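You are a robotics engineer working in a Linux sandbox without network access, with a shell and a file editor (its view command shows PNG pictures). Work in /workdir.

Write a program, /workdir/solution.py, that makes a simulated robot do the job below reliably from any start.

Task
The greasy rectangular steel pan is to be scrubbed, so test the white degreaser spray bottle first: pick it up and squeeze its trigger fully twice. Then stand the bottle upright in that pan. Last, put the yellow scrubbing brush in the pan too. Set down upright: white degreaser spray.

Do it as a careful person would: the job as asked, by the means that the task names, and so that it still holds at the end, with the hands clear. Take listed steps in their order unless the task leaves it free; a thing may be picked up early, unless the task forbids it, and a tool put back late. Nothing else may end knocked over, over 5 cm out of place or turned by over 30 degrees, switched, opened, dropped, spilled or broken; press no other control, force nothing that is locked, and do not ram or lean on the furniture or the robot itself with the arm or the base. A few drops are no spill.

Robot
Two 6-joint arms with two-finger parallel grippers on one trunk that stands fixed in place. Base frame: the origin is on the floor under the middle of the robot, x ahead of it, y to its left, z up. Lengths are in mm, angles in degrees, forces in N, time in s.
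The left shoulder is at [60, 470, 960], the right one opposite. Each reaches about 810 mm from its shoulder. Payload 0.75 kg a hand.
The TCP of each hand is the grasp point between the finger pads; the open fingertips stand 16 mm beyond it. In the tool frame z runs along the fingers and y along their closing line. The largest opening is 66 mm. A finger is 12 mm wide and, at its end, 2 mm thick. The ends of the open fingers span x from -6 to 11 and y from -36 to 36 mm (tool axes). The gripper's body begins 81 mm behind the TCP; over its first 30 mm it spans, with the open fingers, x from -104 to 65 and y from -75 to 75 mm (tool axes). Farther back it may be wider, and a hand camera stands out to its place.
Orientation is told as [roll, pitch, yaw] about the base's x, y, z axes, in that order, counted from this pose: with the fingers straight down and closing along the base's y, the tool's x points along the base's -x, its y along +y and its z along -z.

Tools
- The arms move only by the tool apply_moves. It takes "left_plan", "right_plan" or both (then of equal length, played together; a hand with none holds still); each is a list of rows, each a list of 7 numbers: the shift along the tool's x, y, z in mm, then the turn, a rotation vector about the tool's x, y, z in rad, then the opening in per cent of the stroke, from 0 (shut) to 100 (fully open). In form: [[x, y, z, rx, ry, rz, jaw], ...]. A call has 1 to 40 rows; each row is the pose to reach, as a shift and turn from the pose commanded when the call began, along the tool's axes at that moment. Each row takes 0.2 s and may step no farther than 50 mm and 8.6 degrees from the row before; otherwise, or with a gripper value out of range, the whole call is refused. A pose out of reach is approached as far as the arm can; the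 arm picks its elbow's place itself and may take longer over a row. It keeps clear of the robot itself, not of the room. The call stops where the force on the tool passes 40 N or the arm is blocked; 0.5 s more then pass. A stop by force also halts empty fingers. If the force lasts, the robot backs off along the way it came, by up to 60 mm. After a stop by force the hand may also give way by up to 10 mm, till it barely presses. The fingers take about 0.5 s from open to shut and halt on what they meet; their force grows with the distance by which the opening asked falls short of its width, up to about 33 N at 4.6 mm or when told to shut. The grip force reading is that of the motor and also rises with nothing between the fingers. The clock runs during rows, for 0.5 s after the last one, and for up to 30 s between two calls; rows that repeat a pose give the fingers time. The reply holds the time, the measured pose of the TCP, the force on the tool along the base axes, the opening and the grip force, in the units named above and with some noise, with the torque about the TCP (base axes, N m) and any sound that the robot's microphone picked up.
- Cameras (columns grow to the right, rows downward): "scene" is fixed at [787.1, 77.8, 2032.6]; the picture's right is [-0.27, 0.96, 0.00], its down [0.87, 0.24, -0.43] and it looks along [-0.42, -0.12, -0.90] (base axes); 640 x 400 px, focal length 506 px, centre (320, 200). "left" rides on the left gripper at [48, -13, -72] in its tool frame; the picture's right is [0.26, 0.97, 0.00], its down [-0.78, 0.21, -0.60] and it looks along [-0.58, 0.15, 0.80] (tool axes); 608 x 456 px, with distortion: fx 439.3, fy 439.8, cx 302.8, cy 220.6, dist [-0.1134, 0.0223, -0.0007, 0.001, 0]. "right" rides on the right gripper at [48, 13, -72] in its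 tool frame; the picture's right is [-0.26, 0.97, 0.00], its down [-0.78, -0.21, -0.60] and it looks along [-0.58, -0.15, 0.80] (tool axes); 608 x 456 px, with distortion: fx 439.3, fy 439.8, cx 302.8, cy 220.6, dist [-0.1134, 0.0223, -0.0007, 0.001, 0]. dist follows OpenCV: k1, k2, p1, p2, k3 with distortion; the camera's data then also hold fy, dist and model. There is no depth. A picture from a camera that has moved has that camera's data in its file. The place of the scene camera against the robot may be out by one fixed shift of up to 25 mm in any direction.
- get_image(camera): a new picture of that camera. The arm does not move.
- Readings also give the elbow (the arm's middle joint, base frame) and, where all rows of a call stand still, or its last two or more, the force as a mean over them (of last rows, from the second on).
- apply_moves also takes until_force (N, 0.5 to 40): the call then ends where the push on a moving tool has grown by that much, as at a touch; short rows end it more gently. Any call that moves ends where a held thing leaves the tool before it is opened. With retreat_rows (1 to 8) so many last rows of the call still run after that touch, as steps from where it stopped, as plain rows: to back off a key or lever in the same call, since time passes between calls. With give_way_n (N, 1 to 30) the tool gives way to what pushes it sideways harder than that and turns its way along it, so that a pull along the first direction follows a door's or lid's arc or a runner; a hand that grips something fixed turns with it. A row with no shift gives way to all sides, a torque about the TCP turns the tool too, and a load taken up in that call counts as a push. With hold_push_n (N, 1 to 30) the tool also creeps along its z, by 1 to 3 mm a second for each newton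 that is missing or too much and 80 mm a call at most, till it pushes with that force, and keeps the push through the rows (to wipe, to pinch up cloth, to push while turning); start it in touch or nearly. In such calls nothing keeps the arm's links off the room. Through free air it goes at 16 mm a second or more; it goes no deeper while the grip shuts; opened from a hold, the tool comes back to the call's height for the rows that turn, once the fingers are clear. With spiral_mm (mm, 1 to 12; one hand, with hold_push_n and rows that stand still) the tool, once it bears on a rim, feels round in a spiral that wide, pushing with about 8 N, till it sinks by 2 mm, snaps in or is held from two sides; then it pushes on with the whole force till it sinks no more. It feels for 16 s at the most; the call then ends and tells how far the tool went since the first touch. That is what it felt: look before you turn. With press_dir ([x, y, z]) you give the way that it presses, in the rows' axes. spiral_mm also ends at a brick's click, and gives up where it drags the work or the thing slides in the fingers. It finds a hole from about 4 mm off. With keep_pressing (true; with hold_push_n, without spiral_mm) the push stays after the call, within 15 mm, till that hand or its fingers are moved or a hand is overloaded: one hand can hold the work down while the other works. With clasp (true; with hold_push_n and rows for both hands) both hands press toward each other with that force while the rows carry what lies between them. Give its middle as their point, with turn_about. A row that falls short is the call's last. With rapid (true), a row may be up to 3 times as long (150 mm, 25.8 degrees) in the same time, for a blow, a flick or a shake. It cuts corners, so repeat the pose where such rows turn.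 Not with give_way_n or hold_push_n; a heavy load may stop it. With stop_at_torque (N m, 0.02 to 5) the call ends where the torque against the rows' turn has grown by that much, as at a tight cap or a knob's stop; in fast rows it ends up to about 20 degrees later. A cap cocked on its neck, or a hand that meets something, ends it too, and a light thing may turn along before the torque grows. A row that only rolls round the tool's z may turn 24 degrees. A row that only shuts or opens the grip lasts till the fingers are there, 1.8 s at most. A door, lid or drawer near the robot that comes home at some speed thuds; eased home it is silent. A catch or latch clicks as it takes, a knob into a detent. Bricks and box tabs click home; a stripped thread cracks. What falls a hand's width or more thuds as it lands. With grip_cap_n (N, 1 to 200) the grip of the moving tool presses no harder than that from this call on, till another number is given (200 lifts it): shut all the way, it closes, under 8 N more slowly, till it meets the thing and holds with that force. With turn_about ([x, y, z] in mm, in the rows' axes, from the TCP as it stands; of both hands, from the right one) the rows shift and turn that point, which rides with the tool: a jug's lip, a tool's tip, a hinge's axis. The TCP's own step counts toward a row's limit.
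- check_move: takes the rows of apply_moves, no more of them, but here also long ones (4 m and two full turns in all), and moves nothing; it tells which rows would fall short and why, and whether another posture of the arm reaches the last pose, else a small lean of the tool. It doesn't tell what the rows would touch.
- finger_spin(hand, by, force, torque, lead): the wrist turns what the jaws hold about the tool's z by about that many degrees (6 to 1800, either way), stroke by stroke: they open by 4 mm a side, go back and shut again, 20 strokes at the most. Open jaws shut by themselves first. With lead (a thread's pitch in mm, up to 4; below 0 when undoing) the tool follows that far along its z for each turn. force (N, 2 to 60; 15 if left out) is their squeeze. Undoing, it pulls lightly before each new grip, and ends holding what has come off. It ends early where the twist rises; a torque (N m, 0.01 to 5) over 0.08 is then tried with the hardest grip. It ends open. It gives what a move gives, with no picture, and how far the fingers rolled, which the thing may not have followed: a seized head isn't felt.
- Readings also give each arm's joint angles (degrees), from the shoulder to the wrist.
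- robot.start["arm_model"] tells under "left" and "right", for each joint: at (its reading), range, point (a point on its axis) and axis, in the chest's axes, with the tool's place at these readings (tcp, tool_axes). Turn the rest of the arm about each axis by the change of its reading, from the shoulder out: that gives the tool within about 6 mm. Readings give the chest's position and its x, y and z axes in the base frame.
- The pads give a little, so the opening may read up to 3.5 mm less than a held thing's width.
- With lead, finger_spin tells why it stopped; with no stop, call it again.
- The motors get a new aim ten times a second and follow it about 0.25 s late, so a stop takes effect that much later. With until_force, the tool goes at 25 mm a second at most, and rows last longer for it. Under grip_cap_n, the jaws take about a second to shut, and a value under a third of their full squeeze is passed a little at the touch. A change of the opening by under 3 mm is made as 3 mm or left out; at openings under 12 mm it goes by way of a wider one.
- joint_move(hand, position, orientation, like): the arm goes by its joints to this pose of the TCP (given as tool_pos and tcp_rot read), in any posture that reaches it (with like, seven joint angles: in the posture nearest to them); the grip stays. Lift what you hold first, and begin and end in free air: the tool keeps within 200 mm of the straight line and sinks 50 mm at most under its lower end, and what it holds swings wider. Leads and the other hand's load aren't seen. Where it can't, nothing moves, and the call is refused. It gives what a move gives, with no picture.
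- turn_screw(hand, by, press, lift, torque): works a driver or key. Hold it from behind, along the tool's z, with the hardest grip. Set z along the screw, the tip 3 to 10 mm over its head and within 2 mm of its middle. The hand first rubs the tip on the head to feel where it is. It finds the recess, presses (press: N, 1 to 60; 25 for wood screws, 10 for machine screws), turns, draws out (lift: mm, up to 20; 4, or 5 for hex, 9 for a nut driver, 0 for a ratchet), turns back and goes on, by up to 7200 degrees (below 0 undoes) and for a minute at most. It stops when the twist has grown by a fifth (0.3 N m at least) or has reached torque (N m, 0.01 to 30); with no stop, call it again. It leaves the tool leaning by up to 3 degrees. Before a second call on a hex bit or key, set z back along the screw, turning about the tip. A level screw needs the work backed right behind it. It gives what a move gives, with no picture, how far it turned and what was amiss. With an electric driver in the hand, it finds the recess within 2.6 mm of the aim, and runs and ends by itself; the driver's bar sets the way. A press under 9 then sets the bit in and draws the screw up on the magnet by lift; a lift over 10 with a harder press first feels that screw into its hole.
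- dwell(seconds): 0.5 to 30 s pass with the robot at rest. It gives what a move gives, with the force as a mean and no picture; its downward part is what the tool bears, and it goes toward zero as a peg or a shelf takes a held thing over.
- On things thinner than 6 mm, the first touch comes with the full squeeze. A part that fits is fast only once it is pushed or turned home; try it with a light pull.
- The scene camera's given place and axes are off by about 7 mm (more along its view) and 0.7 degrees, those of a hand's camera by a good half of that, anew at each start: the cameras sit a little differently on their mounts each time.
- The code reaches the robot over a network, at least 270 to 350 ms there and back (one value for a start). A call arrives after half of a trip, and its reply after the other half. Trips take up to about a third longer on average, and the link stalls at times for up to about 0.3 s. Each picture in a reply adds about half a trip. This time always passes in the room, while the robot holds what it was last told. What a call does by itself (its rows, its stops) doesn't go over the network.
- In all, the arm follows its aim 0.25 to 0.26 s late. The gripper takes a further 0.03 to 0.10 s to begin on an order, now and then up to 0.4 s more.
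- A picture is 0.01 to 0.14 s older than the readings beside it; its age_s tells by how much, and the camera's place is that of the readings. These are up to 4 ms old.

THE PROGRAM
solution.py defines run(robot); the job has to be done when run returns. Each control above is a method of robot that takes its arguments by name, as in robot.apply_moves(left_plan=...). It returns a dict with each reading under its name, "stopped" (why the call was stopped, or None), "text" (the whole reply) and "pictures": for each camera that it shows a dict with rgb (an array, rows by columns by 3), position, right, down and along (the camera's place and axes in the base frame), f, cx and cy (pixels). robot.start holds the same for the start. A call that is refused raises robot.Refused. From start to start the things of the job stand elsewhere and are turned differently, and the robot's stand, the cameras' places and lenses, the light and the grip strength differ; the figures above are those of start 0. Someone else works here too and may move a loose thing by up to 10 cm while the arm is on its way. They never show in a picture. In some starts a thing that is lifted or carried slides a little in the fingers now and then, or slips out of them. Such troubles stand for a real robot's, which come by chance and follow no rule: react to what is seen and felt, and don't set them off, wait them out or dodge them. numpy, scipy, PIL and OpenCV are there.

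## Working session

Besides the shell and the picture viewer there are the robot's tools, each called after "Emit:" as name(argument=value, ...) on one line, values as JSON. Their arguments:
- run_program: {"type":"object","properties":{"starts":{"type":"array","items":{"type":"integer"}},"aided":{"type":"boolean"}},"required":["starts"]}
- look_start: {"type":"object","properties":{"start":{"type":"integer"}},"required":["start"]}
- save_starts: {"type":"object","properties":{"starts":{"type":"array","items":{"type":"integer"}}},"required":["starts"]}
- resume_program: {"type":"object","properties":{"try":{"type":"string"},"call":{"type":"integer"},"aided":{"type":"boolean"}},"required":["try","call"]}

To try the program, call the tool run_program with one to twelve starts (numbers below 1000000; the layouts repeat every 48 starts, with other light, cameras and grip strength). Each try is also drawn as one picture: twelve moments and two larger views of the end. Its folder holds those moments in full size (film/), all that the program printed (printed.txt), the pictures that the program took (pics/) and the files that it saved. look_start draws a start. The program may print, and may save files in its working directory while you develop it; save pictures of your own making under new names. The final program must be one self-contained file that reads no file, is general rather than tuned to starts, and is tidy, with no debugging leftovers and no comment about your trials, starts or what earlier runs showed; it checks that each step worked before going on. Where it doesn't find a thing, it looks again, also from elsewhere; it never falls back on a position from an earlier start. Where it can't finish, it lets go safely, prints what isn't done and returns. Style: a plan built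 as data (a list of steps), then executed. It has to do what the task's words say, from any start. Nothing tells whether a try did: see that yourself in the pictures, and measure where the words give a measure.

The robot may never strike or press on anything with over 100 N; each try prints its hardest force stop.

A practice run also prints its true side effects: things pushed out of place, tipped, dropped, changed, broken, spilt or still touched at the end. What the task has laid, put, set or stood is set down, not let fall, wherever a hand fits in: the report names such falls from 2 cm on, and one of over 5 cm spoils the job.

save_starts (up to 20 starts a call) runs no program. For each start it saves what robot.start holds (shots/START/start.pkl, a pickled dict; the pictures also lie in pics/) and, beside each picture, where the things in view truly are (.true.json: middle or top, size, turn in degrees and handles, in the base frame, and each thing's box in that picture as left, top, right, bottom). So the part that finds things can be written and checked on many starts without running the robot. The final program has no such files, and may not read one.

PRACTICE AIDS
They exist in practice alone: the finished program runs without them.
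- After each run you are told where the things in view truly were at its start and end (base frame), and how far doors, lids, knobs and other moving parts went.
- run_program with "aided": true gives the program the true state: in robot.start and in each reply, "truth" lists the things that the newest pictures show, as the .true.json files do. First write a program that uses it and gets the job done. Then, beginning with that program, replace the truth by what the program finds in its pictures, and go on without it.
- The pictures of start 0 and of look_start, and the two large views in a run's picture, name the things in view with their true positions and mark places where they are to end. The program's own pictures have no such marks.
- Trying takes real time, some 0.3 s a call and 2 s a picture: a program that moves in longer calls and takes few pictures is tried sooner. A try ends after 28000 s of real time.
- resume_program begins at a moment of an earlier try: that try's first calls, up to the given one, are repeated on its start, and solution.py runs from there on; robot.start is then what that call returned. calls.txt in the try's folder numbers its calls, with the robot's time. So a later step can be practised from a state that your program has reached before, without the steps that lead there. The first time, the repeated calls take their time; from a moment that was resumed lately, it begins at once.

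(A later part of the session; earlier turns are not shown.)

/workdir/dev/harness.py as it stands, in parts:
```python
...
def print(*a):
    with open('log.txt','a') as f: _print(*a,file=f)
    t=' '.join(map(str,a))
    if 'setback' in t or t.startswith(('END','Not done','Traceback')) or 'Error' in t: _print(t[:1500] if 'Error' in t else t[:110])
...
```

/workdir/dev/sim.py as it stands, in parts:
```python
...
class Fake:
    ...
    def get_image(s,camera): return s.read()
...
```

View /tmp/m9149.png

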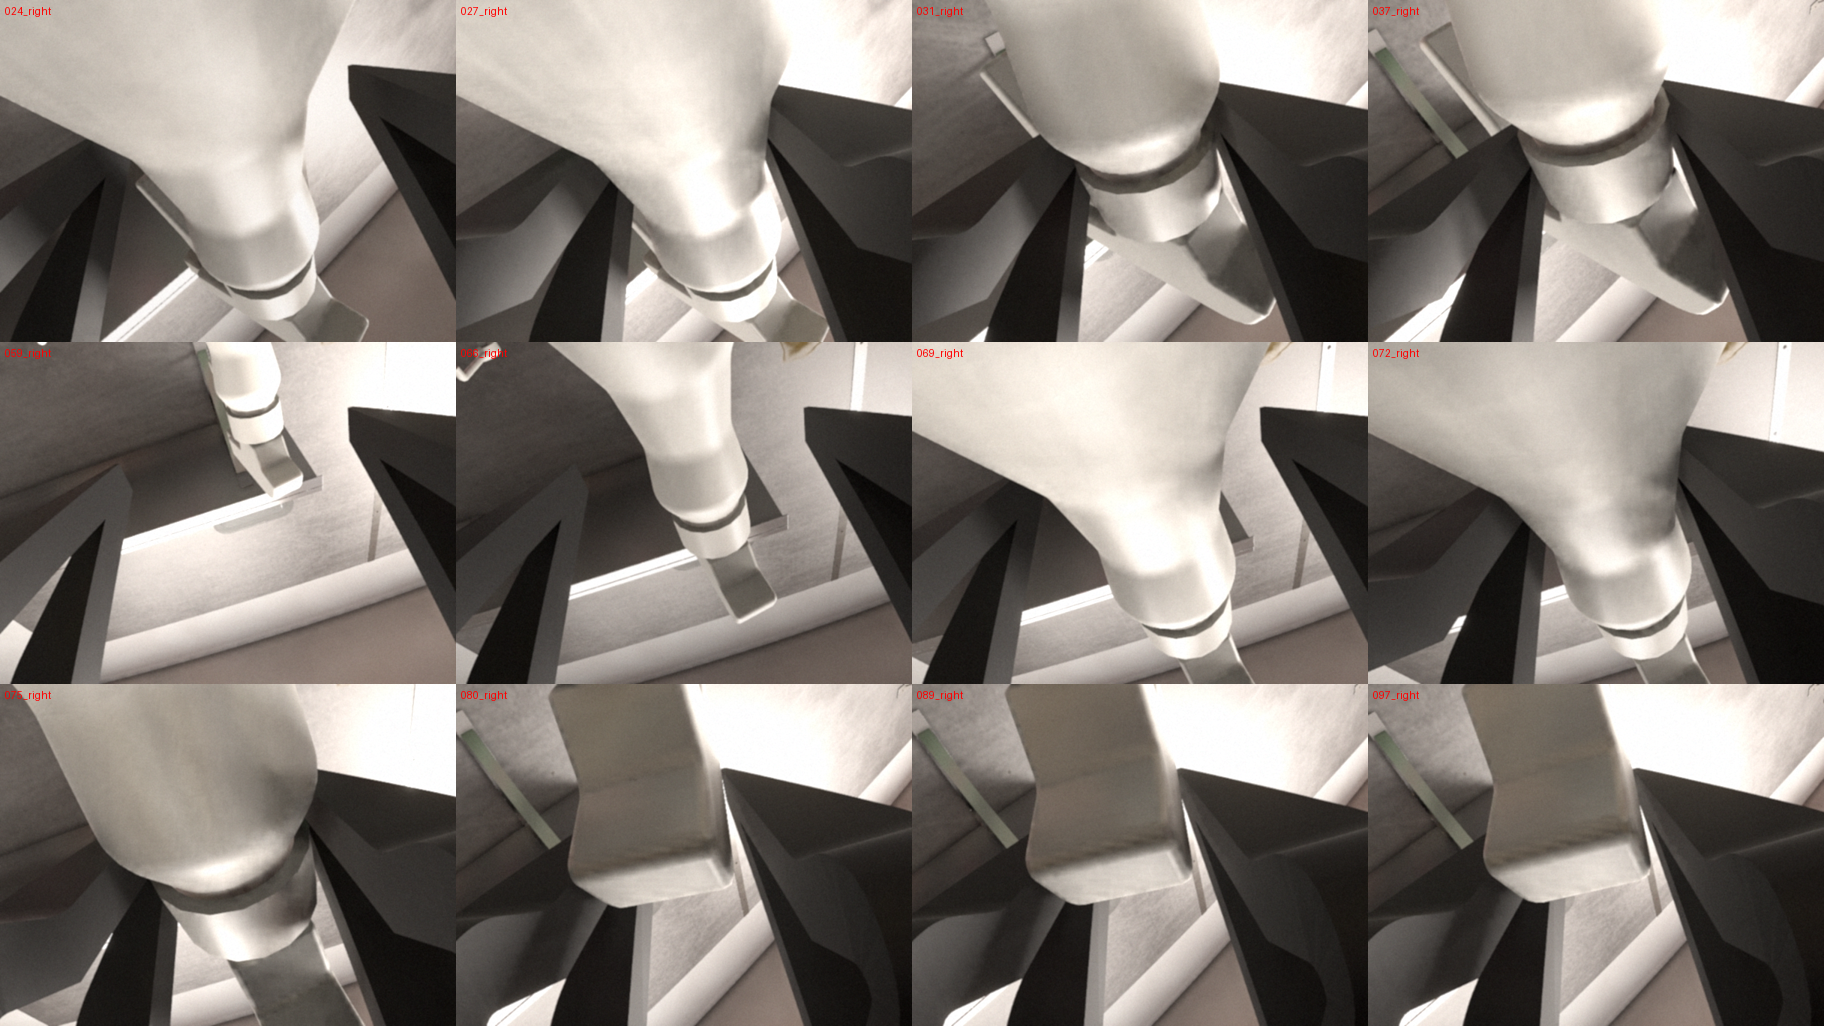

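```bash
cd /workdir/dev; cat src/h_plans.py
```

```text
# ---------------------------------------------------------------- choosing grips and places
# Every choice is the cheapest of a set of candidates; the cost grows as an arm nears its limits
# or a gap gets narrow, and is infinite where it can't be done.

WAIST, HOLD_DIP = 209.0, -8.0
BRUSH_DIPS = (88, 74, 60, 48)
HELD_DIPS = (116, 102, *BRUSH_DIPS, 34, 20)     # a brush may pivot in the fingers
LIFT, OVER_RIM = 60.0, PAN_HEIGHT + 36
BOTTLE_GIRTH = ((150, 195, 215, 235, 320, 350), (42, 22, 22, 55, 55, 0))     # heights, and its reach there
FREE_COUNTER = np.array([[305.0, -520.0], [700.0, 160.0]])     # its corners; before it is the edge, left the sink
SECOND_PICK = 3.0       # the cost of setting a thing down on the way to take it anew


def over(value, limit, scale):
    return (max(0.0, value - limit) / scale) ** 2


def tightness(gap, roomy, least):
    return np.inf if gap < least else over(-gap, -roomy, 0.4 * (roomy - least))


def easiest_posture(hand, pose):
    """The posture with the least roll; fingers that point upward never have the wrist rolled over."""
    usable = [p for p in postures(hand, pose, 8) if pose[2, 2] < 0 or p[4] < 0 or abs(p[3]) < 45]
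    return min(usable, key=lambda p: abs(p[3]) + 0.3 * abs(p[5]), default=None)


def strain(hand, pose):
    span = stretch(hand, pose)
    posture = easiest_posture(hand, pose) if span < 600 else None
    if posture is None:
        return np.inf
    roll, bend, hand_roll = np.abs(posture[3:])
    return (over(span, 530, 45) + over(span, 565, 12) + over(span, 577, 5) + over(-span, -300, 50)
            + over(posture[0], 75, 12) + over(roll, 45, 60) + over(hand_roll, 100, 50)
            + over(bend, 85 if posture[4] > 0 else 55, 35) + over(-bend, -18, 7.5))


def laden_strain(hand, pose):
    """With the bottle, the friction in a nearly straight arm reads as a force near the robot's limit."""
    return over(stretch(hand, pose), 548, 12)


def waist_grip(bearing):
    """The tool's pose in the bottle's frame when it holds the waist of the neck."""
    return tool_pose((0, 0, WAIST), bearing, HOLD_DIP) @ pose_of((0, 0, 4))


def grip_bearing(grip):
    return int(wrap(10 * round(heading(grip[:3, 2]) / 10)))


def waist_approach(grip):
    ahead = unit(grip[:3, 2] * (1, 1, 0))
    return [shifted(grip, -gap * ahead) for gap in (135, 80, 45, 0)]


def handle_grip(end, dip):
    """The tool's pose in the brush's frame when it holds the middle of the handle."""
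    return tool_pose((-5, 0, 70), end, dip)


def handle_approach(grip):
    return [grip @ pose_of((35, 0, -105)), grip @ pose_of((8, 0, -55)), grip]


def trigger_pose(side, yaw, across, depth, lower=0.0):
    """The tool's pose in the bottle's frame with one finger before the trigger and one behind the collar.

    `yaw` turns the fingers from square toward the bottle's back, `across` is the offset of their middle
    toward the trigger, and `depth` is how far their tips are past the bottle's axis."""
    return tool_pose((0, 0, 247), -side * (90 + yaw), 18) @ pose_of((lower - 2.7, side * across, depth - 16.6))


def trigger_approach(side):
    """Trigger and collar together fill the open fingers, so the fingers go in aslant."""
    return [trigger_pose(side, 42, *place)
            for place in ((16, -125, 22), (16, -80, 6), (16, -48), (14.5, -20), (11.5, 7))]


def trigger_seat(side, turned_back=0):
    return trigger_pose(side, 10 + turned_back, 14, 11)


APPROACH = {"bottle": waist_approach, "brush": handle_approach}


def in_reach(hand, name, tool, step=3, most_stretch=594):
    """A pose of the tool; with the brush, it leans outward by up to three steps where it needs more reach."""
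    outward = unit((tool[:3, 3] - shoulder(hand)) * (1, 1, 0))
    for lean in range(0, 4 * step, step) if name == "brush" else (0,):
        pose = turned(tool, turn_matrix(np.radians(lean) * np.cross(outward, UP)), tool[:3, 3])
        pose = shifted(pose, 1.3 * lean * UP)
        if stretch(hand, pose) < most_stretch:
            break
    return pose


def over_rim(hand, name, goal):
    """The tool's pose above a goal with the thing over the pan's rim."""
    return in_reach(hand, name, shifted(goal, OVER_RIM * UP), 8, 578)


def short_of(hand, tool):
    """A pose a little nearer the shoulder, from which all corrections lead outward."""
    return shifted(tool, -12 * unit((tool[:3, 3] - shoulder(hand)) * (1, 1, 0)))


def within_counter(pose):
    """How far a place is inside the part of the counter where things may be set down."""
    return min(*(pose[:2, 3] - FREE_COUNTER[0]), *(FREE_COUNTER[1] - pose[:2, 3]))


def anywhere(pose):
    return True


class Planner:
    """Choices for one hand, given where things stand now."""

    def __init__(self, room, hand):
        self.room, self.hand = room, hand
        self.floor = COUNTER + room.bias(hand)[2]
        self.unseen = Obstacles(room.unseen(hand))

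    @cached_property
    def pan(self):
        return self.room.pose("pan", self.hand)

    @cache
    def around(self, name, *without):
        """What is in the way of handling a thing; by the brush's turn the bottle has left the counter."""
        gone = () if self.room.in_pan("bottle") else ("bottle",)
        return Obstacles(self.room.solids(self.hand, ("arm", name, *gone, *without)))

    def bearings(self, place, widest):
        radial = 10 * round(heading(place - shoulder(self.hand)) / 10)
        return range(radial - widest, radial + widest + 1, 10)

    def effort(self, tool):
        """The cost of a pose of the tool, raised for each time that it has ended badly."""
        shunned = self.room.rig.arms[self.hand].shunned
        times = sum(distance(tool, pose) < 40 and angle_between(tool, pose) < 15 for pose in shunned)
        return strain(self.hand, tool) + 3 * times

    def handling(self, tools, least, name, *without):
        """The cost of taking the hand through some poses at a thing, no nearer than `least` to anything else."""
        cost = max(self.effort(tool) for tool in tools)
        if cost == np.inf:
            return cost
        around, cloud = self.around(name, *without), NARROW_CLOUD if name == "brush" else HAND_CLOUD
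        gap = min(around.arm_gap(self.hand, easiest_posture(self.hand, tool), cloud) for tool in tools)
        doubt = min(self.unseen.gap(cloud, tool) for tool in tools)
        return cost + over(-gap, -28, 9) + min(over(-doubt, -15, 15), 8) if gap > least else np.inf

    def taking(self, name, pose, grip):
        stages = APPROACH[name](grip)
        cost = self.handling([pose @ stages[0], pose @ stages[-1]], -4 if name == "brush" else 6, name)
        above = over_rim(self.hand, name, pose @ grip)
        return max(cost, strain(self.hand, above)) + (name == "bottle") * laden_strain(self.hand, above)

    def putting(self, name, pose, grip, *without):
        above = over_rim(self.hand, name, pose @ grip)
        cost = self.handling([pose @ grip, above], 6, name, *without)
        if cost == np.inf or name == "bottle" and easiest_posture(self.hand, pose @ waist_approach(grip)[1]) is None:
            return np.inf
        cost += (name == "bottle") * laden_strain(self.hand, above)
        return cost + min(over(-self.unseen.gap(CLOUD[name], shifted(pose, LIFT * UP)), -10, 15), 8)

    # -- where to hold the bottle for the other hand

    @cached_property
    def stations(self):
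        """(cost, place) of the places for the bottle's foot, low over the counter or else over the rim."""
        found = []
        for x, y in itertools.product((330, 380, 430), range(-200, 251, 50)):
            below = self.around("bottle", "counter").gap(CLOUD["bottle"][:56], standing(x, y, self.floor, 0))
            outside = (np.abs(apply(inverse(self.pan), (x, y, 0))[:2]) > PAN_MOUTH).any()
            if below > 25 and outside:
                found.append((0.0, (x, y, self.floor + LIFT)))
            found.append((1.0 if below > 10 else 2.0, (x, y, self.floor + OVER_RIM)))
        return found

    @cache
    def holding_at(self, place, bearing):
        """(cost, the shoulder's angle, the largest one to come from) for holding the bottle at a station."""
        tool = standing(*place, 0) @ waist_grip(bearing)
        cost = self.effort(tool) + laden_strain(self.hand, tool)
        if cost == np.inf:
            return cost, 0, 0
        posture = easiest_posture(self.hand, tool)
        return cost, int(np.ceil(posture[1])), farthest_lean(self.hand, posture)

    @cache
    def squeezing_at(self, place, yaw):
        """(cost, side) for the other hand to work the trigger of a bottle that is held like this."""
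        bottle, hand = standing(*place, yaw), OTHER[self.hand]
        side = 1 if apply(inverse(bottle), shoulder(hand))[1] > 0 else -1
        stages = trigger_approach(side)
        return max(strain(hand, bottle @ tool) for tool in (stages[0], stages[-1], trigger_seat(side))), side

    @staticmethod
    @cache
    def crowding(held_at, side):
        """The cost of the two hands' nearness to each other, and of a holding finger under the trigger's tip."""
        holder = Obstacles([(GRIPPER_SOLID + finger_solid(32), waist_grip(held_at))])
        gap = min(holder.gap(HAND_CLOUD, tool) for tool in (trigger_approach(side)[-1], trigger_seat(side)))
        return np.inf if gap < 2.5 else over(-gap, -9, 4) + 2 * (95 < abs(held_at) < 165)

    # -- where to put things

    def counter_places(self, depths=(320, 350, 390, 440, 490)):
        places = [np.array([x, y, self.floor]) for x in depths for y in range(-310, 121, 30)]
        return [place for place in places if not self.room.over_pan(place - self.room.bias(self.hand), PAN_OUTSIDE)]

    def spot_below(self, load):
        """The pose of a held thing if it were set straight down, on the counter or in the pan."""
        inside = self.room.over_pan(load[:3, 3] - self.room.bias(self.hand), PAN_BOTTOM)
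        return standing(*load[:2, 3], self.floor + PAN_FLOOR * inside, yaw_of(load))

    def within_swing(self, arm):
        """The spots that a held thing gets over if only the waist and the wrist turn, which they always can."""
        load, wrist = arm.load_pose, forward(self.hand, arm.posture)[2]
        return [self.spot_below(turned(turned(load, spin("z", turn), wrist), spin("z", swing), shoulder(self.hand)))
                for swing in range(-45, 46, 3) for turn in range(-90, 91, 18)]

    def roomiest_swing(self, arm):
        """The posture, by a free turn of the waist alone, that has the held thing over the most open spot."""
        around, cloud = Obstacles(self.room.solids(self.hand, ("counter",))), CLOUD[arm.held]

        def swung_by(swing):
            return arm.posture + (swing, 0, 0, 0, 0, 0)

        def is_free(swing):
            return around.arm_gap(self.hand, swung_by(swing), arm.cloud) > 5

        def openness(swing):
            spot = self.spot_below(forward(self.hand, swung_by(swing))[0] @ inverse(arm.grip))
            from_edge = within_counter(spot) if spot[2, 3] == self.floor else np.inf
            return min(around.gap(cloud, spot), self.unseen.gap(cloud, spot), from_edge, 40) - 0.1 * abs(swing)

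        swings = [swing for step in (-1, 1) for swing in itertools.takewhile(is_free, range(step, 90 * step, step))]
        return swung_by(max([0, *swings], key=openness))

    def counter_options(self, arm):
        """(cost, pose) for setting a held thing down on the counter, cheapest first; a swing's spots come last."""
        name, grip = arm.held, arm.grip

        def ranked(poses):
            options = [(cost + self.putting(name, pose, grip), pose) for pose in poses
                       if pose[2, 3] == self.floor and (cost := self.room_for(name, pose)) < np.inf]
            return sorted((option for option in options if option[0] < np.inf), key=lambda option: option[0])

        poses = [standing(*place, bearing - heading(grip[:3, 2]))
                 for place in self.counter_places(range(320, 611, 40))[::2]
                 for bearing in self.bearings(place, 80)[::2]]
        if name == "bottle":
            poses = [pose for pose in poses if self.comes_from(arm.lean, shifted(pose @ grip, LIFT * UP))]
        yield from ranked(poses + [self.spot_below(arm.load_pose)])
        yield from ranked(self.within_swing(arm))

    def pan_options(self, arm):
        """(cost, pose) for standing the held bottle in the empty pan, cheapest first."""
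        held_at = heading(arm.grip[:3, 2])
        options = [(cost, standing(*place, bearing - held_at))
                   for cost, place, bearing, farthest in self.bottle_places if arm.lean <= farthest]
        for pose in self.within_swing(arm):
            margin = (PAN_BOTTOM - BOTTLE_RADIUS - np.abs((inverse(self.pan) @ pose)[:2, 3])).min()
            if margin > 8:
                options.append((2 + tightness(margin, 24, 0) + self.putting("bottle", pose, arm.grip), pose))
        return sorted((option for option in options if option[0] < np.inf), key=lambda option: option[0])

    def comes_from(self, lean, tool):
        """Whether the arm with the bottle gets to a pose from where its shoulder has this angle."""
        posture = easiest_posture(self.hand, tool)
        return posture is not None and (lean <= posture[1] or lean <= farthest_lean(self.hand, posture))

    @cached_property
    def bottle_places(self):
        """(cost, place, bearing, the largest shoulder angle to come from) in the empty pan, cheapest first."""
        found = []
        for margin, x, y in itertools.product((24, 12), (-1, -0.5, 0, 0.5, 1), (-1, 0, 1)):
            place = apply(self.pan, (*(PAN_BOTTOM - BOTTLE_RADIUS - margin) * (x, y), PAN_FLOOR))
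            for bearing in self.bearings(place, 80)[::2] if abs(x) == 1 or y else ():
                pose, grip = standing(*place, 0), waist_grip(bearing)
                cost = self.putting("bottle", pose, grip) + tightness(margin, 24, 0)
                if cost < np.inf:
                    above = over_rim(self.hand, "bottle", pose @ grip)
                    posture = easiest_posture(self.hand, short_of(self.hand, above))
                    if posture is not None:
                        found.append((cost, tuple(place), bearing, farthest_lean(self.hand, posture)))
        return sorted(found)

    def room_for(self, name, pose):
        """The cost of a place on the counter by its nearness to the other things and to the front edge."""
        if within_counter(pose) < 0:
            return np.inf
        foot = CLOUD[name][CLOUD[name][:, 2] <= PAN_HEIGHT]
        gap = min(self.around(name, "counter").gap(foot, shifted(pose, up * UP)) for up in (0, LIFT))
        return tightness(gap, 35, 12) + over(-apply(pose, foot)[:, 0].min(), -280, 20)

    @cache
    def brush_places(self, dip):
        """(cost, the brush's pose, the points swept on the way down) in the empty pan, cheapest first."""
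        found, grip = [], handle_grip(0, dip)
        cloud = np.concatenate([apply(inverse(grip), CLOUD["brush"]), NARROW_CLOUD])
        for yaw in range(0, 360, 15):
            spare = PAN_BOTTOM - np.abs(CLOUD["brush"] @ spin("z", yaw).T).max(0)[:2]
            for margin, x, y in itertools.product((22, 10), (-1, 0, 1), (-1, 0, 1)):
                aside = np.maximum(spare - margin, 0) * (x, y)
                pose = self.pan @ standing(*aside, PAN_FLOOR, yaw)
                ahead = abs(wrap(yaw_of(pose) - heading(pose[:3, 3] - shoulder(self.hand))))
                if (x or y) and ahead < (125 if dip > 80 else 80) and stretch(self.hand, pose @ grip) < 590:
                    cost = self.putting("brush", pose, grip, "bottle") + tightness(min(spare - abs(aside)), 22, 0)
                    if cost < np.inf:
                        above = over_rim(self.hand, "brush", pose @ grip)
                        way = (blend(pose @ grip, above, share) for share in (0, 0.5, 1))
                        found.append((cost, pose, np.concatenate([apply(tool, cloud) for tool in way])))
        return sorted(found, key=lambda place: place[0])

    def brush_place(self, foot, dip):
        """(cost, the brush's pose) of the best place beside a bottle with this foot, for a grip at end 0."""
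        best = (np.inf, None)
        for cost, pose, swept in self.brush_places(dip):
            if cost >= best[0]:
                break
            gap = (np.hypot(*(swept - foot)[:, :2].T) - np.interp(swept[:, 2] - foot[2], *BOTTLE_GIRTH)).min()
            best = min(best, (cost + tightness(gap, 32, 8), pose), key=lambda b: b[0])
        return best

    @cache
    def brush_grip(self, dip):
        """(cost, grip) for taking the brush from where it lies."""
        return self.brush_grip_at(self.room.pose("brush", self.hand), dip)

    def brush_grip_at(self, pose, dip):
        return min(((self.taking("brush", pose, handle_grip(end, dip)), handle_grip(end, dip)) for end in (0, 180)),
                   key=lambda option: option[0])


class Choices:
    """Choices that weigh both hands and the steps still to come."""

    def __init__(self, room):
        self.room = room
        self.planners = {hand: Planner(room, hand) for hand in SIDE}

    def for_other(self, hand, pose):
        """A pose by one hand's readings, told by the other's."""
        return shifted(pose, self.room.bias(OTHER[hand]) - self.room.bias(hand))

    @cache
    def brush_stop(self, hand, dip, next_dip):
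        """(cost, pose) for laying the brush on the counter, held at end 0, for the other hand to take."""
        giver, taker, best = self.planners[hand], self.planners[OTHER[hand]], (np.inf, None)
        for place in giver.counter_places():
            between = heading(place - shoulder(hand)) + SIDE[hand] * np.array([0, 20, 40, 60, 80, -20])
            for yaw in 15 * np.round(between / 15):
                pose = standing(*place, yaw)
                handed = self.for_other(hand, pose)
                if (stretch(hand, pose @ handle_grip(0, dip)) < 590
                        and min(stretch(taker.hand, handed @ handle_grip(end, next_dip)) for end in (0, 180)) < 590):
                    cost = giver.room_for("brush", pose)
                    if cost < best[0]:
                        cost += giver.putting("brush", pose, handle_grip(0, dip))
                    if cost < best[0]:
                        best = min(best, (cost + taker.brush_grip_at(handed, next_dip)[0], pose), key=lambda b: b[0])
        return best

    @cache
    def brush_fetch(self, hand, dip):
        """(cost, the hand that takes it first, that grip) for getting the brush into a hand at this dip."""
        if "brush" not in self.room.poses:
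            return 0.0, hand, None
        cost, grip = self.planners[hand].brush_grip(dip)
        best = (cost, hand, grip)
        for first_dip in BRUSH_DIPS[:3]:
            cost, grip = self.planners[OTHER[hand]].brush_grip(first_dip)
            if cost + SECOND_PICK < best[0]:
                cost += SECOND_PICK + self.brush_stop(OTHER[hand], first_dip, dip)[0]
                best = min(best, (cost, OTHER[hand], grip), key=lambda b: b[0])
        return best

    def brush_use(self, hand, dip, foot):
        """(cost, pose, whether in the pan) of where to lay a brush that is held at end 0: in the pan, or on the way."""
        cost, pose = self.planners[hand].brush_place(foot + self.room.bias(hand), dip)
        best = (cost, pose, True)
        for next_dip in BRUSH_DIPS:
            cost = SECOND_PICK + self.planners[OTHER[hand]].brush_place(foot + self.room.bias(OTHER[hand]), next_dip)[0]
            if cost < best[0]:
                stop_cost, pose = self.brush_stop(hand, dip, next_dip)
                best = min(best, (cost + stop_cost, pose, False), key=lambda b: b[0])
        return best

    @cache
    def brush_way(self, x, y):
        """(cost, the hand that puts it, its dip) for getting the brush into the pan beside the bottle's foot."""
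        foot = np.array([x, y, COUNTER + PAN_FLOOR])
        options = sorted((planner.brush_place(foot + self.room.bias(hand), dip)[0], hand, dip)
                         for hand, planner in self.planners.items() for dip in BRUSH_DIPS)
        best = (np.inf, None, None)
        for cost, hand, dip in options:
            if cost < best[0]:
                best = min(best, (cost + self.brush_fetch(hand, dip)[0], hand, dip), key=lambda b: b[0])
        return best

    # `lean` is the shoulder's angle of the arm that has the bottle, rounded up, and `passable` tells
    # whether it finds a way to a pose of the bottle; for later steps that is taken for granted.

    def with_brush_room(self, hand, options, passable=anywhere):
        """The cheapest (cost, pose) of some for the bottle in the pan, with the brush's way in counted too."""
        best = (np.inf, None)
        for cost, pose in options:
            if cost < best[0]:
                cost += min(self.brush_way(*np.round(pose[:3, 3] - self.room.bias(hand))[:2])[0], 30)
                if cost < best[0] and passable(pose):
                    best = (cost, pose)
        return best

    @cache
    def bottle_place(self, hand, lean=-90):
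        """The cost of standing the bottle in the pan and laying the brush beside it."""
        options = [(cost, pose_of(place)) for cost, place, _, most in self.planners[hand].bottle_places if lean <= most]
        return self.with_brush_room(hand, options)[0]

    @cached_property
    def least_place(self):
        return min(self.bottle_place(hand) for hand in SIDE)

    @cache
    def station(self, hand, lean, held_at, passable=anywhere):
        """(cost with the steps after it, the bottle's pose, the side to come from) for squeezing."""
        planner, best = self.planners[hand], (np.inf, None, None)
        for least, place in planner.stations:
            for bearing in planner.bearings(place, 80):
                cost, next_lean, farthest = planner.holding_at(place, bearing)
                if least + cost + self.least_place < best[0] and lean <= farthest:
                    yaw = wrap(bearing - held_at)
                    squeezing, side = planner.squeezing_at(place, yaw)
                    cost += least + squeezing + planner.crowding(held_at, side)
                    if cost + self.least_place < best[0]:
                        cost += min(self.bottle_place(hand, next_lean), self.cost_anew(next_lean))
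                        if cost < best[0] and passable(pose := standing(*place, yaw)):
                            best = (cost, pose, side)
        return best

    def cost_anew(self, lean):
        """About what is still to be done with the bottle costs if it is first set down and taken anew."""
        return 2.5 * SECOND_PICK + self.least_place + over(lean, 25, 12)

    def bottle_grip(self, poses, squeeze, reluctance=0.0):
        """(cost, hand, grip) for taking the bottle, given its pose by each hand's readings."""
        options = []
        for hand, pose in poses.items():
            for bearing in self.planners[hand].bearings(pose[:3, 3], 60):
                grip = waist_grip(grip_bearing(waist_grip(bearing - yaw_of(pose))))
                options.append((self.planners[hand].taking("bottle", pose, grip), hand, grip))
        best = (np.inf, None, None)
        for cost, hand, grip in sorted(options, key=lambda option: option[0]):
            if cost + self.least_place < best[0]:
                lean = int(np.ceil(easiest_posture(hand, poses[hand] @ grip)[1] + 2))
                use = self.station(hand, lean, grip_bearing(grip))[0] if squeeze else self.bottle_place(hand, lean)
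                cost += min(use, self.cost_anew(lean) + reluctance)
                best = min(best, (cost, hand, grip), key=lambda b: b[0])
        return best

    def bottle_stop(self, arm, squeeze, passable):
        """(cost, pose) for standing the held bottle on the counter so that it is best taken anew."""
        best = (np.inf, None)
        for rank, (cost, pose) in enumerate(self.planners[arm.hand].counter_options(arm)):
            if best[0] < np.inf and (rank > 60 or cost + SECOND_PICK + self.least_place + 1 > best[0]):
                break
            poses = {arm.hand: pose, OTHER[arm.hand]: self.for_other(arm.hand, pose)}
            cost += SECOND_PICK + self.bottle_grip(poses, squeeze, 10)[0]
            if cost < best[0] and passable(pose):
                best = (cost, pose)
        return best
```

```bash
cd /workdir/dev; cat src/g_room.py; sed -n 1,110p src/e_space.py
```

```text
# ---------------------------------------------------------------- what is where

FINDERS = {"pan": find_pan, "bottle": find_bottle, "brush": find_brush}
GOOD_SCORE = 0.5
MOVED = 25.0        # a thing seen this far from where it was has been moved
LEVEL_ERROR = 34.0  # a hand's readings put the counter no farther than this from its height
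COUNTER_SOLID = [((150, -1000, COUNTER - 200), (1200, 1000, COUNTER), 0)]


def offset(name, pose, other):
    """How far a thing's middle in one pose lies from that in another."""
    return apply(pose, LOOK[name].middle) - apply(other, LOOK[name].middle)


class Room:
    """The things' poses in the scene camera's frame, and how each hand's readings are off against it."""

    def __init__(self, rig):
        self.rig, self.poses = rig, {}
        self.camera_error = None
        self.biases = {}
        self.seen_by_hand = set()       # things that only a hand's camera could find

    def bias(self, hand):
        return self.biases.get(hand, self.biases.get(OTHER[hand], np.zeros(3)))

    def scene_pose(self, name):
        arm = self.rig.holding(name)
        return shifted(arm.load_pose, -self.bias(arm.hand)) if arm else self.poses.get(name)

    def pose(self, name, hand):
        """A thing's pose by one hand's readings."""
        return shifted(self.scene_pose(name), self.bias(hand))

    def over_pan(self, point, half):
        """Whether a point is within a rectangle round the pan's middle."""
        return "pan" in self.poses and (np.abs(apply(inverse(self.poses["pan"]), point)[:2]) < half).all()

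    def in_pan(self, name):
        return name in self.poses and self.over_pan(self.poses[name][:3, 3], PAN_BOTTOM - 15)

    def solids(self, hand, without=()):
        """The counter, the things and the other arm by one hand's readings, as a list of (solid, pose)."""
        arm, other = self.rig.arms[hand], self.rig.arms[OTHER[hand]]
        solids = [(SOLID[name], self.scene_pose(name)) for name in SOLID
                  if name not in without and name != arm.held and self.scene_pose(name) is not None]
        if "counter" not in without:
            solids.append((COUNTER_SOLID, np.eye(4)))
        if "arm" not in without:
            solids += [(solid, shifted(pose, -self.bias(other.hand)))
                       for solid, pose in arm_solids(other.hand, other.posture, other.opening)]
        return [(solid, shifted(pose, self.bias(hand))) for solid, pose in solids]

    def unseen(self, hand):
        """Where other things may stand: tall ones beyond the pan and along the wall, low ones at the back and side."""
        boxes = [((800, -1000, COUNTER), (1200, 1000, 1700), 0)]
        if "pan" in self.poses:
            pan = self.poses["pan"]
            (x, y), back = pan[:2, 3], max(apply(pan, rounded_rectangle(PAN_OUTSIDE, 30, 0))[:, 0].max(), 550)
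            boxes += [((back + 130, y - 140, COUNTER), (1200, y + 100, COUNTER + 130), 100),
                      ((max(x + 170, 560), -1000, COUNTER), (1200, 1000, COUNTER + 50), 0),
                      ((420, -1000, COUNTER), (1200, y - 630, COUNTER + 50), 0)]
        return [(boxes, pose_of(self.bias(hand)))]

    def overview(self, picture=None):
        """The scene camera's view, without what the arms hide."""
        picture = picture or self.rig.picture("scene")
        view = View(picture, shifted(View.camera_of(picture), -(self.camera_error or 0.0) * UP))
        for arm in self.rig.arms.values():
            for solid, pose in arm_solids(arm.hand, arm.posture, arm.opening):
                view.hide([corners_of(*box) for box in solid], shifted(pose, -self.bias(arm.hand)),
                          3 if arm.hand in self.biases else 8)
        return view

    def survey(self, view=None):
        """Looks where the things that are not in a hand stand now; gives those that show well."""
        view, shown = view or self.overview(), []
        for name in ("bottle", "brush"):
            if self.rig.holding(name):
                view.hide(LOOK[name].parts, self.scene_pose(name), 4)
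        for name in FINDERS:
            if not self.rig.holding(name):
                shown += [name] * self.locate(view, name)
                if name == "bottle" and name in self.poses:
                    view.hide(BOTTLE.parts, self.poses[name], 2)
        return shown

    def locate(self, view, name):
        """Looks for a thing at its last place and then all over; one that has left that place is forgotten."""
        still = None
        if name in self.poses:
            still = view.fit(LOOK[name], self.poses[name], np.array([6, 6, 3, 0.3, 0.3, 3]), (4, 3, 3))
            if still.score > 0.72 and still.seen > 0.5:
                if still.seen > 0.8:
                    self.note(view, name, still.pose)
                return True
        found = FINDERS[name](view)
        if found and found.score > GOOD_SCORE and found.seen > 0.4 and (not still or found.worth > still.worth + 0.08):
            if name == "pan" and self.camera_error is None and found.score > 0.8 and found.seen > 0.8:
                self.camera_error = found.pose[2, 3] - COUNTER
                view.camera = shifted(view.camera, -self.camera_error * UP)
                found.pose = shifted(found.pose, -self.camera_error * UP)
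            self.note(view, name, found.pose)
            return True
        if still and still.seen > 0.4 and still.score < 0.7 * GOOD_SCORE and name not in self.seen_by_hand:
            del self.poses[name]
        return False

    def note(self, view, name, pose):
        """Takes down a fitted pose, slid along the line of sight until it stands on the counter or in the pan."""
        middle, yaw = apply(pose, LOOK[name].middle), yaw_of(pose)
        level = COUNTER + (PAN_FLOOR if name != "pan" and self.over_pan(middle, PAN_BOTTOM) else 0)
        middle = view.at_height(view.project(middle), level + LOOK[name].middle[2])
        if name in self.poses:      # from afar, a thing's two ends are easily mistaken for each other
            before = self.poses[name]
            if name == "pan":
                yaw += 180 * round((yaw_of(before) - yaw) / 180)
            elif np.hypot(*(middle - before[:3, 3])[:2]) < 40 and abs(wrap(yaw - yaw_of(before))) > 35:
                yaw = yaw_of(before)
        self.poses[name] = standing(middle[0], middle[1], level, yaw)

    def missing(self):
        return [name for name in SOLID if self.scene_pose(name) is None]

    def look_out(self, arm):
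        """Searches with a hand's camera for what the scene camera doesn't show."""
        view = arm.look()
        for name in self.missing():
            found = find_from_afar(view, LOOK[name])
            if found and found.score > 0.68:
                x, y, _ = apply(found.pose, LOOK[name].middle) - self.bias(arm.hand)
                self.poses[name] = standing(x, y, COUNTER, yaw_of(found.pose))
                self.seen_by_hand.add(name)

    def sight(self, arm, name, expected, slack, all_round):
        """A thing's pose by a hand's camera, or None where it is not about where it is expected."""
        view = arm.look()
        found = likely(find_about(view, LOOK[name], expected, slack))
        if all_round or slack > MOVED and not found:
            other = likely(surest(find_near(view, LOOK[name], expected, range(turn - 24, turn + 25, 12), slack)
                                  for turn in range(60, 360, 60)))
            if other and not (found and found.worth > other.worth - 0.03):
                found = other
        if found and (self.rig.holding(name) or abs(found.pose[2, 3] - COUNTER) < LEVEL_ERROR):
            return found.pose
        return None

    def note_bias(self, hand, name, seen):
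        """Takes down how a hand's readings are off, from the pose in which its camera sees a thing."""
        if name not in self.seen_by_hand or self.rig.holding(name):
            self.biases[hand] = offset(name, seen, self.scene_pose(name))

    def check_over_pan(self, arm):
        """Corrects a hand's bias by how what it holds stands to the pan in the scene camera's picture."""
        name, view = arm.held, self.overview()
        expected = self.scene_pose(name)
        poses = [expected @ standing(0, 0, 0, yaw) for yaw in (-14, 0, 14)]
        held = best_of(view.fit(LOOK[name], pose, np.array([15, 15, 3, 3, 3, 5]), (5, 3, 3))
                       for reach in (14, 28) for pose in likeliest(view, LOOK[name], poses, reach, 1, 3))
        self.survey(view)
        if "pan" not in self.poses:
            raise Setback("the pan is no longer seen")
        if held and held.beats(0.62):
            self.biases[arm.hand] = self.bias(arm.hand) + (expected - held.pose)[:3, 3] * (1, 1, 0)
        return held


# ---------------------------------------------------------------- clearance
# A solid is a list of boxes (low corner, high corner, radius added all round). What moves is
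# checked as a cloud of points against such boxes.

BOTTLE_SOLID = [((0, 0, 10), (0, 0, 140), BOTTLE_RADIUS), ((0, 0, 140), (0, 0, 265), 19),
                ((-35, -10, 272), (55, 10, BOTTLE_HEIGHT), 0), ((30, -5, 237), (55, 5, 290), 0)]
BRUSH_SOLID = [((-62, -12, 0), (62, 12, 15), 20), ((-62, -5, 33), (55, 5, BRUSH_HEIGHT - 9), 9)]
PAN_SOLID = [box for low, high, inside in ((0, 50, PAN_BOTTOM + 3), (50, PAN_HEIGHT, PAN_MOUTH - 3))
             for s in (-1, 1) for box in (
                 ((s * inside[0], 10 - PAN_OUTSIDE[1], low), (s * PAN_OUTSIDE[0], PAN_OUTSIDE[1] - 10, high), 0),
                 ((10 - PAN_OUTSIDE[0], s * inside[1], low), (PAN_OUTSIDE[0] - 10, s * PAN_OUTSIDE[1], high), 0))]
SOLID = {"bottle": BOTTLE_SOLID, "brush": BRUSH_SOLID, "pan": PAN_SOLID}
LOOK = {"bottle": BOTTLE, "brush": BRUSH, "pan": PAN}
GRIPPER_SOLID = [((-38, -77, -110), (25, 77, -70), 0), ((-118, -25, -150), (-38, 25, -88), 0),
                 ((25, -32, -105), (68, 32, -68), 0), ((-42, -42, -215), (38, 42, -110), 0)]
TRUNK_SOLID = [((-150, -110, 0), (40, 110, 1500), 0), ((-100, -350, 0), (80, 350, 930), 0)]
LINK_RADIUS = 45.0


def finger_solid(opening):
    return [((-half, side * opening / 2, back), (half, side * (opening / 2 + thick), front), 0) for side in (-1, 1)
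            for back, front, half, thick in ((-8, 16, 9, 8), (-38, -8, 18, 20), (-70, -38, 27, 30))]


def corners_of(low, high, radius=0):
    low, high = np.minimum(low, high) - radius, np.maximum(low, high) + radius
    return np.array(list(itertools.product(*zip(low, high))), float)


def cloud_of(solid, spacing=32):
    """Points along the edges of a solid's boxes."""
    points = []
    for low, high, _ in solid:
        marks = [np.linspace(a, b, int(abs(b - a) // spacing) + 2) for a, b in zip(low, high)]
        points += [p for p in itertools.product(*marks) if sum(v in ends for v, *ends in zip(p, low, high)) >= 2]
    return np.array(points, float)


NARROW_OPENING = 45.0       # enough for the brush's handle, where room is short
HAND_CLOUD, NARROW_CLOUD = (cloud_of(GRIPPER_SOLID + finger_solid(width)) for width in (FULL_OPENING, NARROW_OPENING))
CLOUD = {"bottle": np.concatenate([lathe((0, 42), (50, 42), (100, 42), (146, 42), (191, 20))[::2],
                                   *BOTTLE_HEAD, *TRIGGER]),
         "brush": slab((0, 16, 33), (-81, 16), (-74, 24), (-40, 27), (0, 29), (42, 32), (70, 17), (82, 4))}


def link_pose(start, end):
    """A frame at `start` whose x runs to `end`."""
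    along = end - start
    rise = np.degrees(np.arctan2(along[2], np.hypot(*along[:2])))
    return pose_of(start, spin("z", heading(along)) @ spin("y", -rise))


def arm_solids(hand, posture, opening):
    """An arm as a list of (solid, pose)."""
    tool, elbow, wrist = forward(hand, posture)
    return [(GRIPPER_SOLID + finger_solid(opening), tool),
            ([((0, 0, 0), (FOREARM, 0, 0), LINK_RADIUS)], link_pose(elbow, wrist)),
            ([((0, 0, 0), (UPPER_ARM, 0, 0), LINK_RADIUS)], link_pose(shoulder(hand), elbow))]


class Obstacles:
    def __init__(self, solids):
        boxes = [(pose, np.array(low, float), np.array(high, float), radius)
                 for solid, pose in solids for low, high, radius in solid]
        self.axes = np.array([pose[:3, :3] for pose, _, _, _ in boxes])
        self.middles = np.array([apply(pose, (low + high) / 2) for pose, low, high, _ in boxes])[:, None]
        self.halves = np.array([abs(high - low) / 2 for _, low, high, _ in boxes])[:, None]
        self.radii = np.array([radius for _, _, _, radius in boxes])[:, None]

    def gaps(self, points):
        """For each point, how far it is from the nearest box; below zero inside one."""
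        beyond = np.abs((points - self.middles) @ self.axes) - self.halves
        outside = np.linalg.norm(np.maximum(beyond, 0), axis=2)
        return (outside + np.minimum(beyond.max(2), 0) - self.radii).min(0)

    def gap(self, cloud, pose):
        return self.gaps(apply(pose, cloud)).min()

    def arm_gap(self, hand, posture, cloud=HAND_CLOUD):
        tool, elbow, wrist = forward(hand, posture)
        forearm = np.linspace(elbow, wrist, 7)
        gaps = self.gaps(np.concatenate([forearm, apply(tool, cloud)]))
        return min(gaps[:7].min() - LINK_RADIUS, gaps[7:].min())


def joint_path(start, goal):
    """The postures on the way when all joints turn evenly from one posture to another."""
    return list(np.linspace(start, goal, int(np.abs(goal - start).max() // 3) + 2))


def joins(a, b):
    """Whether the postures of two nearby poses join up; a straight wrist's two rolls may turn against each other."""
    return np.abs(a - b).max() < 60 or max(abs(a[4]), abs(b[4])) < 5 and abs((a - b)[3] + (a - b)[5]) < 20


def line_path(hand, start, goal):
    """The postures that take the tool straight from a posture to a pose; None if out of reach."""
    origin, path = forward(hand, start)[0], [start]
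    count = int(max(distance(origin, goal) / 10, angle_between(origin, goal) / 2)) + 1
    for share in np.arange(1, count + 1) / count:
        posture = nearest_posture(hand, blend(origin, goal, share), path[-1])
        if posture is None or not joins(posture, path[-1]):
            return None
        path.append(posture)
    return path


def eased(hand, path):
    """A path as an arm with the bottle can go it: where the shoulder can't draw back, the elbow keeps the height."""
    result, least_elbow = path[:1], min(LEAST_ELBOW, path[0][2] - 1)
```

```bash
cd /workdir/dev; cat > ../solution.py <<'E'
def run(robot):
    s=robot.start
    print({k:v for k,v in s.items() if k.startswith('right_')})
    r=robot.dwell(seconds=0.5)
    print({k:v for k,v in r.items() if k.startswith('right_')})
    robot.get_image(camera='scene')
E
```

```text
(no output)
```

Emit:
resume_program(try="066_start9149", call=63)

```text
start 9149: the program ran to its end; ended at 137 s after 2 calls; force stops 0; side effects: degreaser is still touched; picture: runs/067_start9149/film.png
truly, at the start (base frame, mm): white degreaser spray middle [602.0, -294.0, 1010.0], turned 168.0 degrees; degreaser trigger middle [635.0, -302.0, 1120.0], turned to -0.0 degrees (shut 0.0, open 22.0); gastro pan top [498.0, 54.0, 859.0], turned 93.0 degrees; scrubbing brush middle [423.0, -245.0, 897.0], turned -116.0 degrees; steam pan middle [498.0, 54.0, 905.0], turned 93.0 degrees
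truly, at the end (base frame, mm): white degreaser spray middle [623.0, -213.0, 1014.0], turned -138.0 degrees; degreaser trigger middle [643.0, -188.0, 1124.0], turned to -0.0 degrees (shut 0.0, open 22.0); gastro pan top [498.0, 54.0, 859.0], turned 93.0 degrees; scrubbing brush middle [423.0, -245.0, 897.0], turned -116.0 degrees; steam pan middle [498.0, 54.0, 905.0], turned 93.0 degrees; stock pot lid middle [860.0, -30.0, 1069.0], turned 0.0 degrees; carrot end middle [735.0, -195.0, 863.0], turned -10.0 degrees; dish soap pump middle [931.0, -250.0, 1074.0], slid to -0.0 (shut 0.0, open 20.0); carrot end middle [775.0, -210.0, 863.0], turned -90.0 degrees; carrot end middle [800.0, -250.0, 863.0], turned -50.0 degrees; sanitiser pump middle [931.0, -410.0, 1074.0], slid to -0.0 (shut 0.0, open 20.0); stock pot middle [860.0, -30.0, 951.0], turned 0.0 degrees; dish soap bottle middle [950.0, -250.0, 947.0], turned -90.0 degrees; lidded tub middle [940.0, -220.0, 1460.0], turned -90.0 degrees
truly, parts that move: degreaser trigger turns from 0 (shut) to 22 (open) degrees: -0 at the start, -0 to -0 on the way, -0 at the end; sanitiser pump slides from 0 (shut) to 20 (open) mm: -0 at the start, -0 to -0 on the way, -0 at the end; utensil drawer slides from 0 (shut) to 400 (open) mm: 0 at the start, 0 to 0 on the way, 0 at the end; dish soap pump slides from 0 (shut) to 20 (open) mm: -0 at the start, -0 to -0 on the way, -0 at the end
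{'right_tool_pos': [611.5, -211.6, 1172.0], 'right_tcp_rot': [175.6, -82.5, -135.7], 'right_wrist_force': [20.6, 7.4, -7.7], 'right_torque': [-0.28, 0.31, -0.19], 'right_opening': 20.9, 'right_grasp_force': 30.7, 'right_joint angles': [18.2, 14.7, 0.0, 92.5, -42.7, -32.7, 41.3], 'right_elbow': [187.3, -428.0, 1235.0]}
{'right_tool_pos': [611.2, -211.8, 1172.2], 'right_tcp_rot': [175.6, -82.5, -135.7], 'right_wrist_force': [19.3, 7.8, -7.4], 'right_mean force': [19.92, 7.18, -7.76], 'right_torque': [-0.22, 0.28, -0.2], 'right_opening': 20.9, 'right_grasp_force': 31.0, 'right_joint angles': [18.2, 14.7, 0.0, 92.6, -42.7, -32.7, 41.3], 'right_elbow': [187.3, -428.0, 1235.0]}
```

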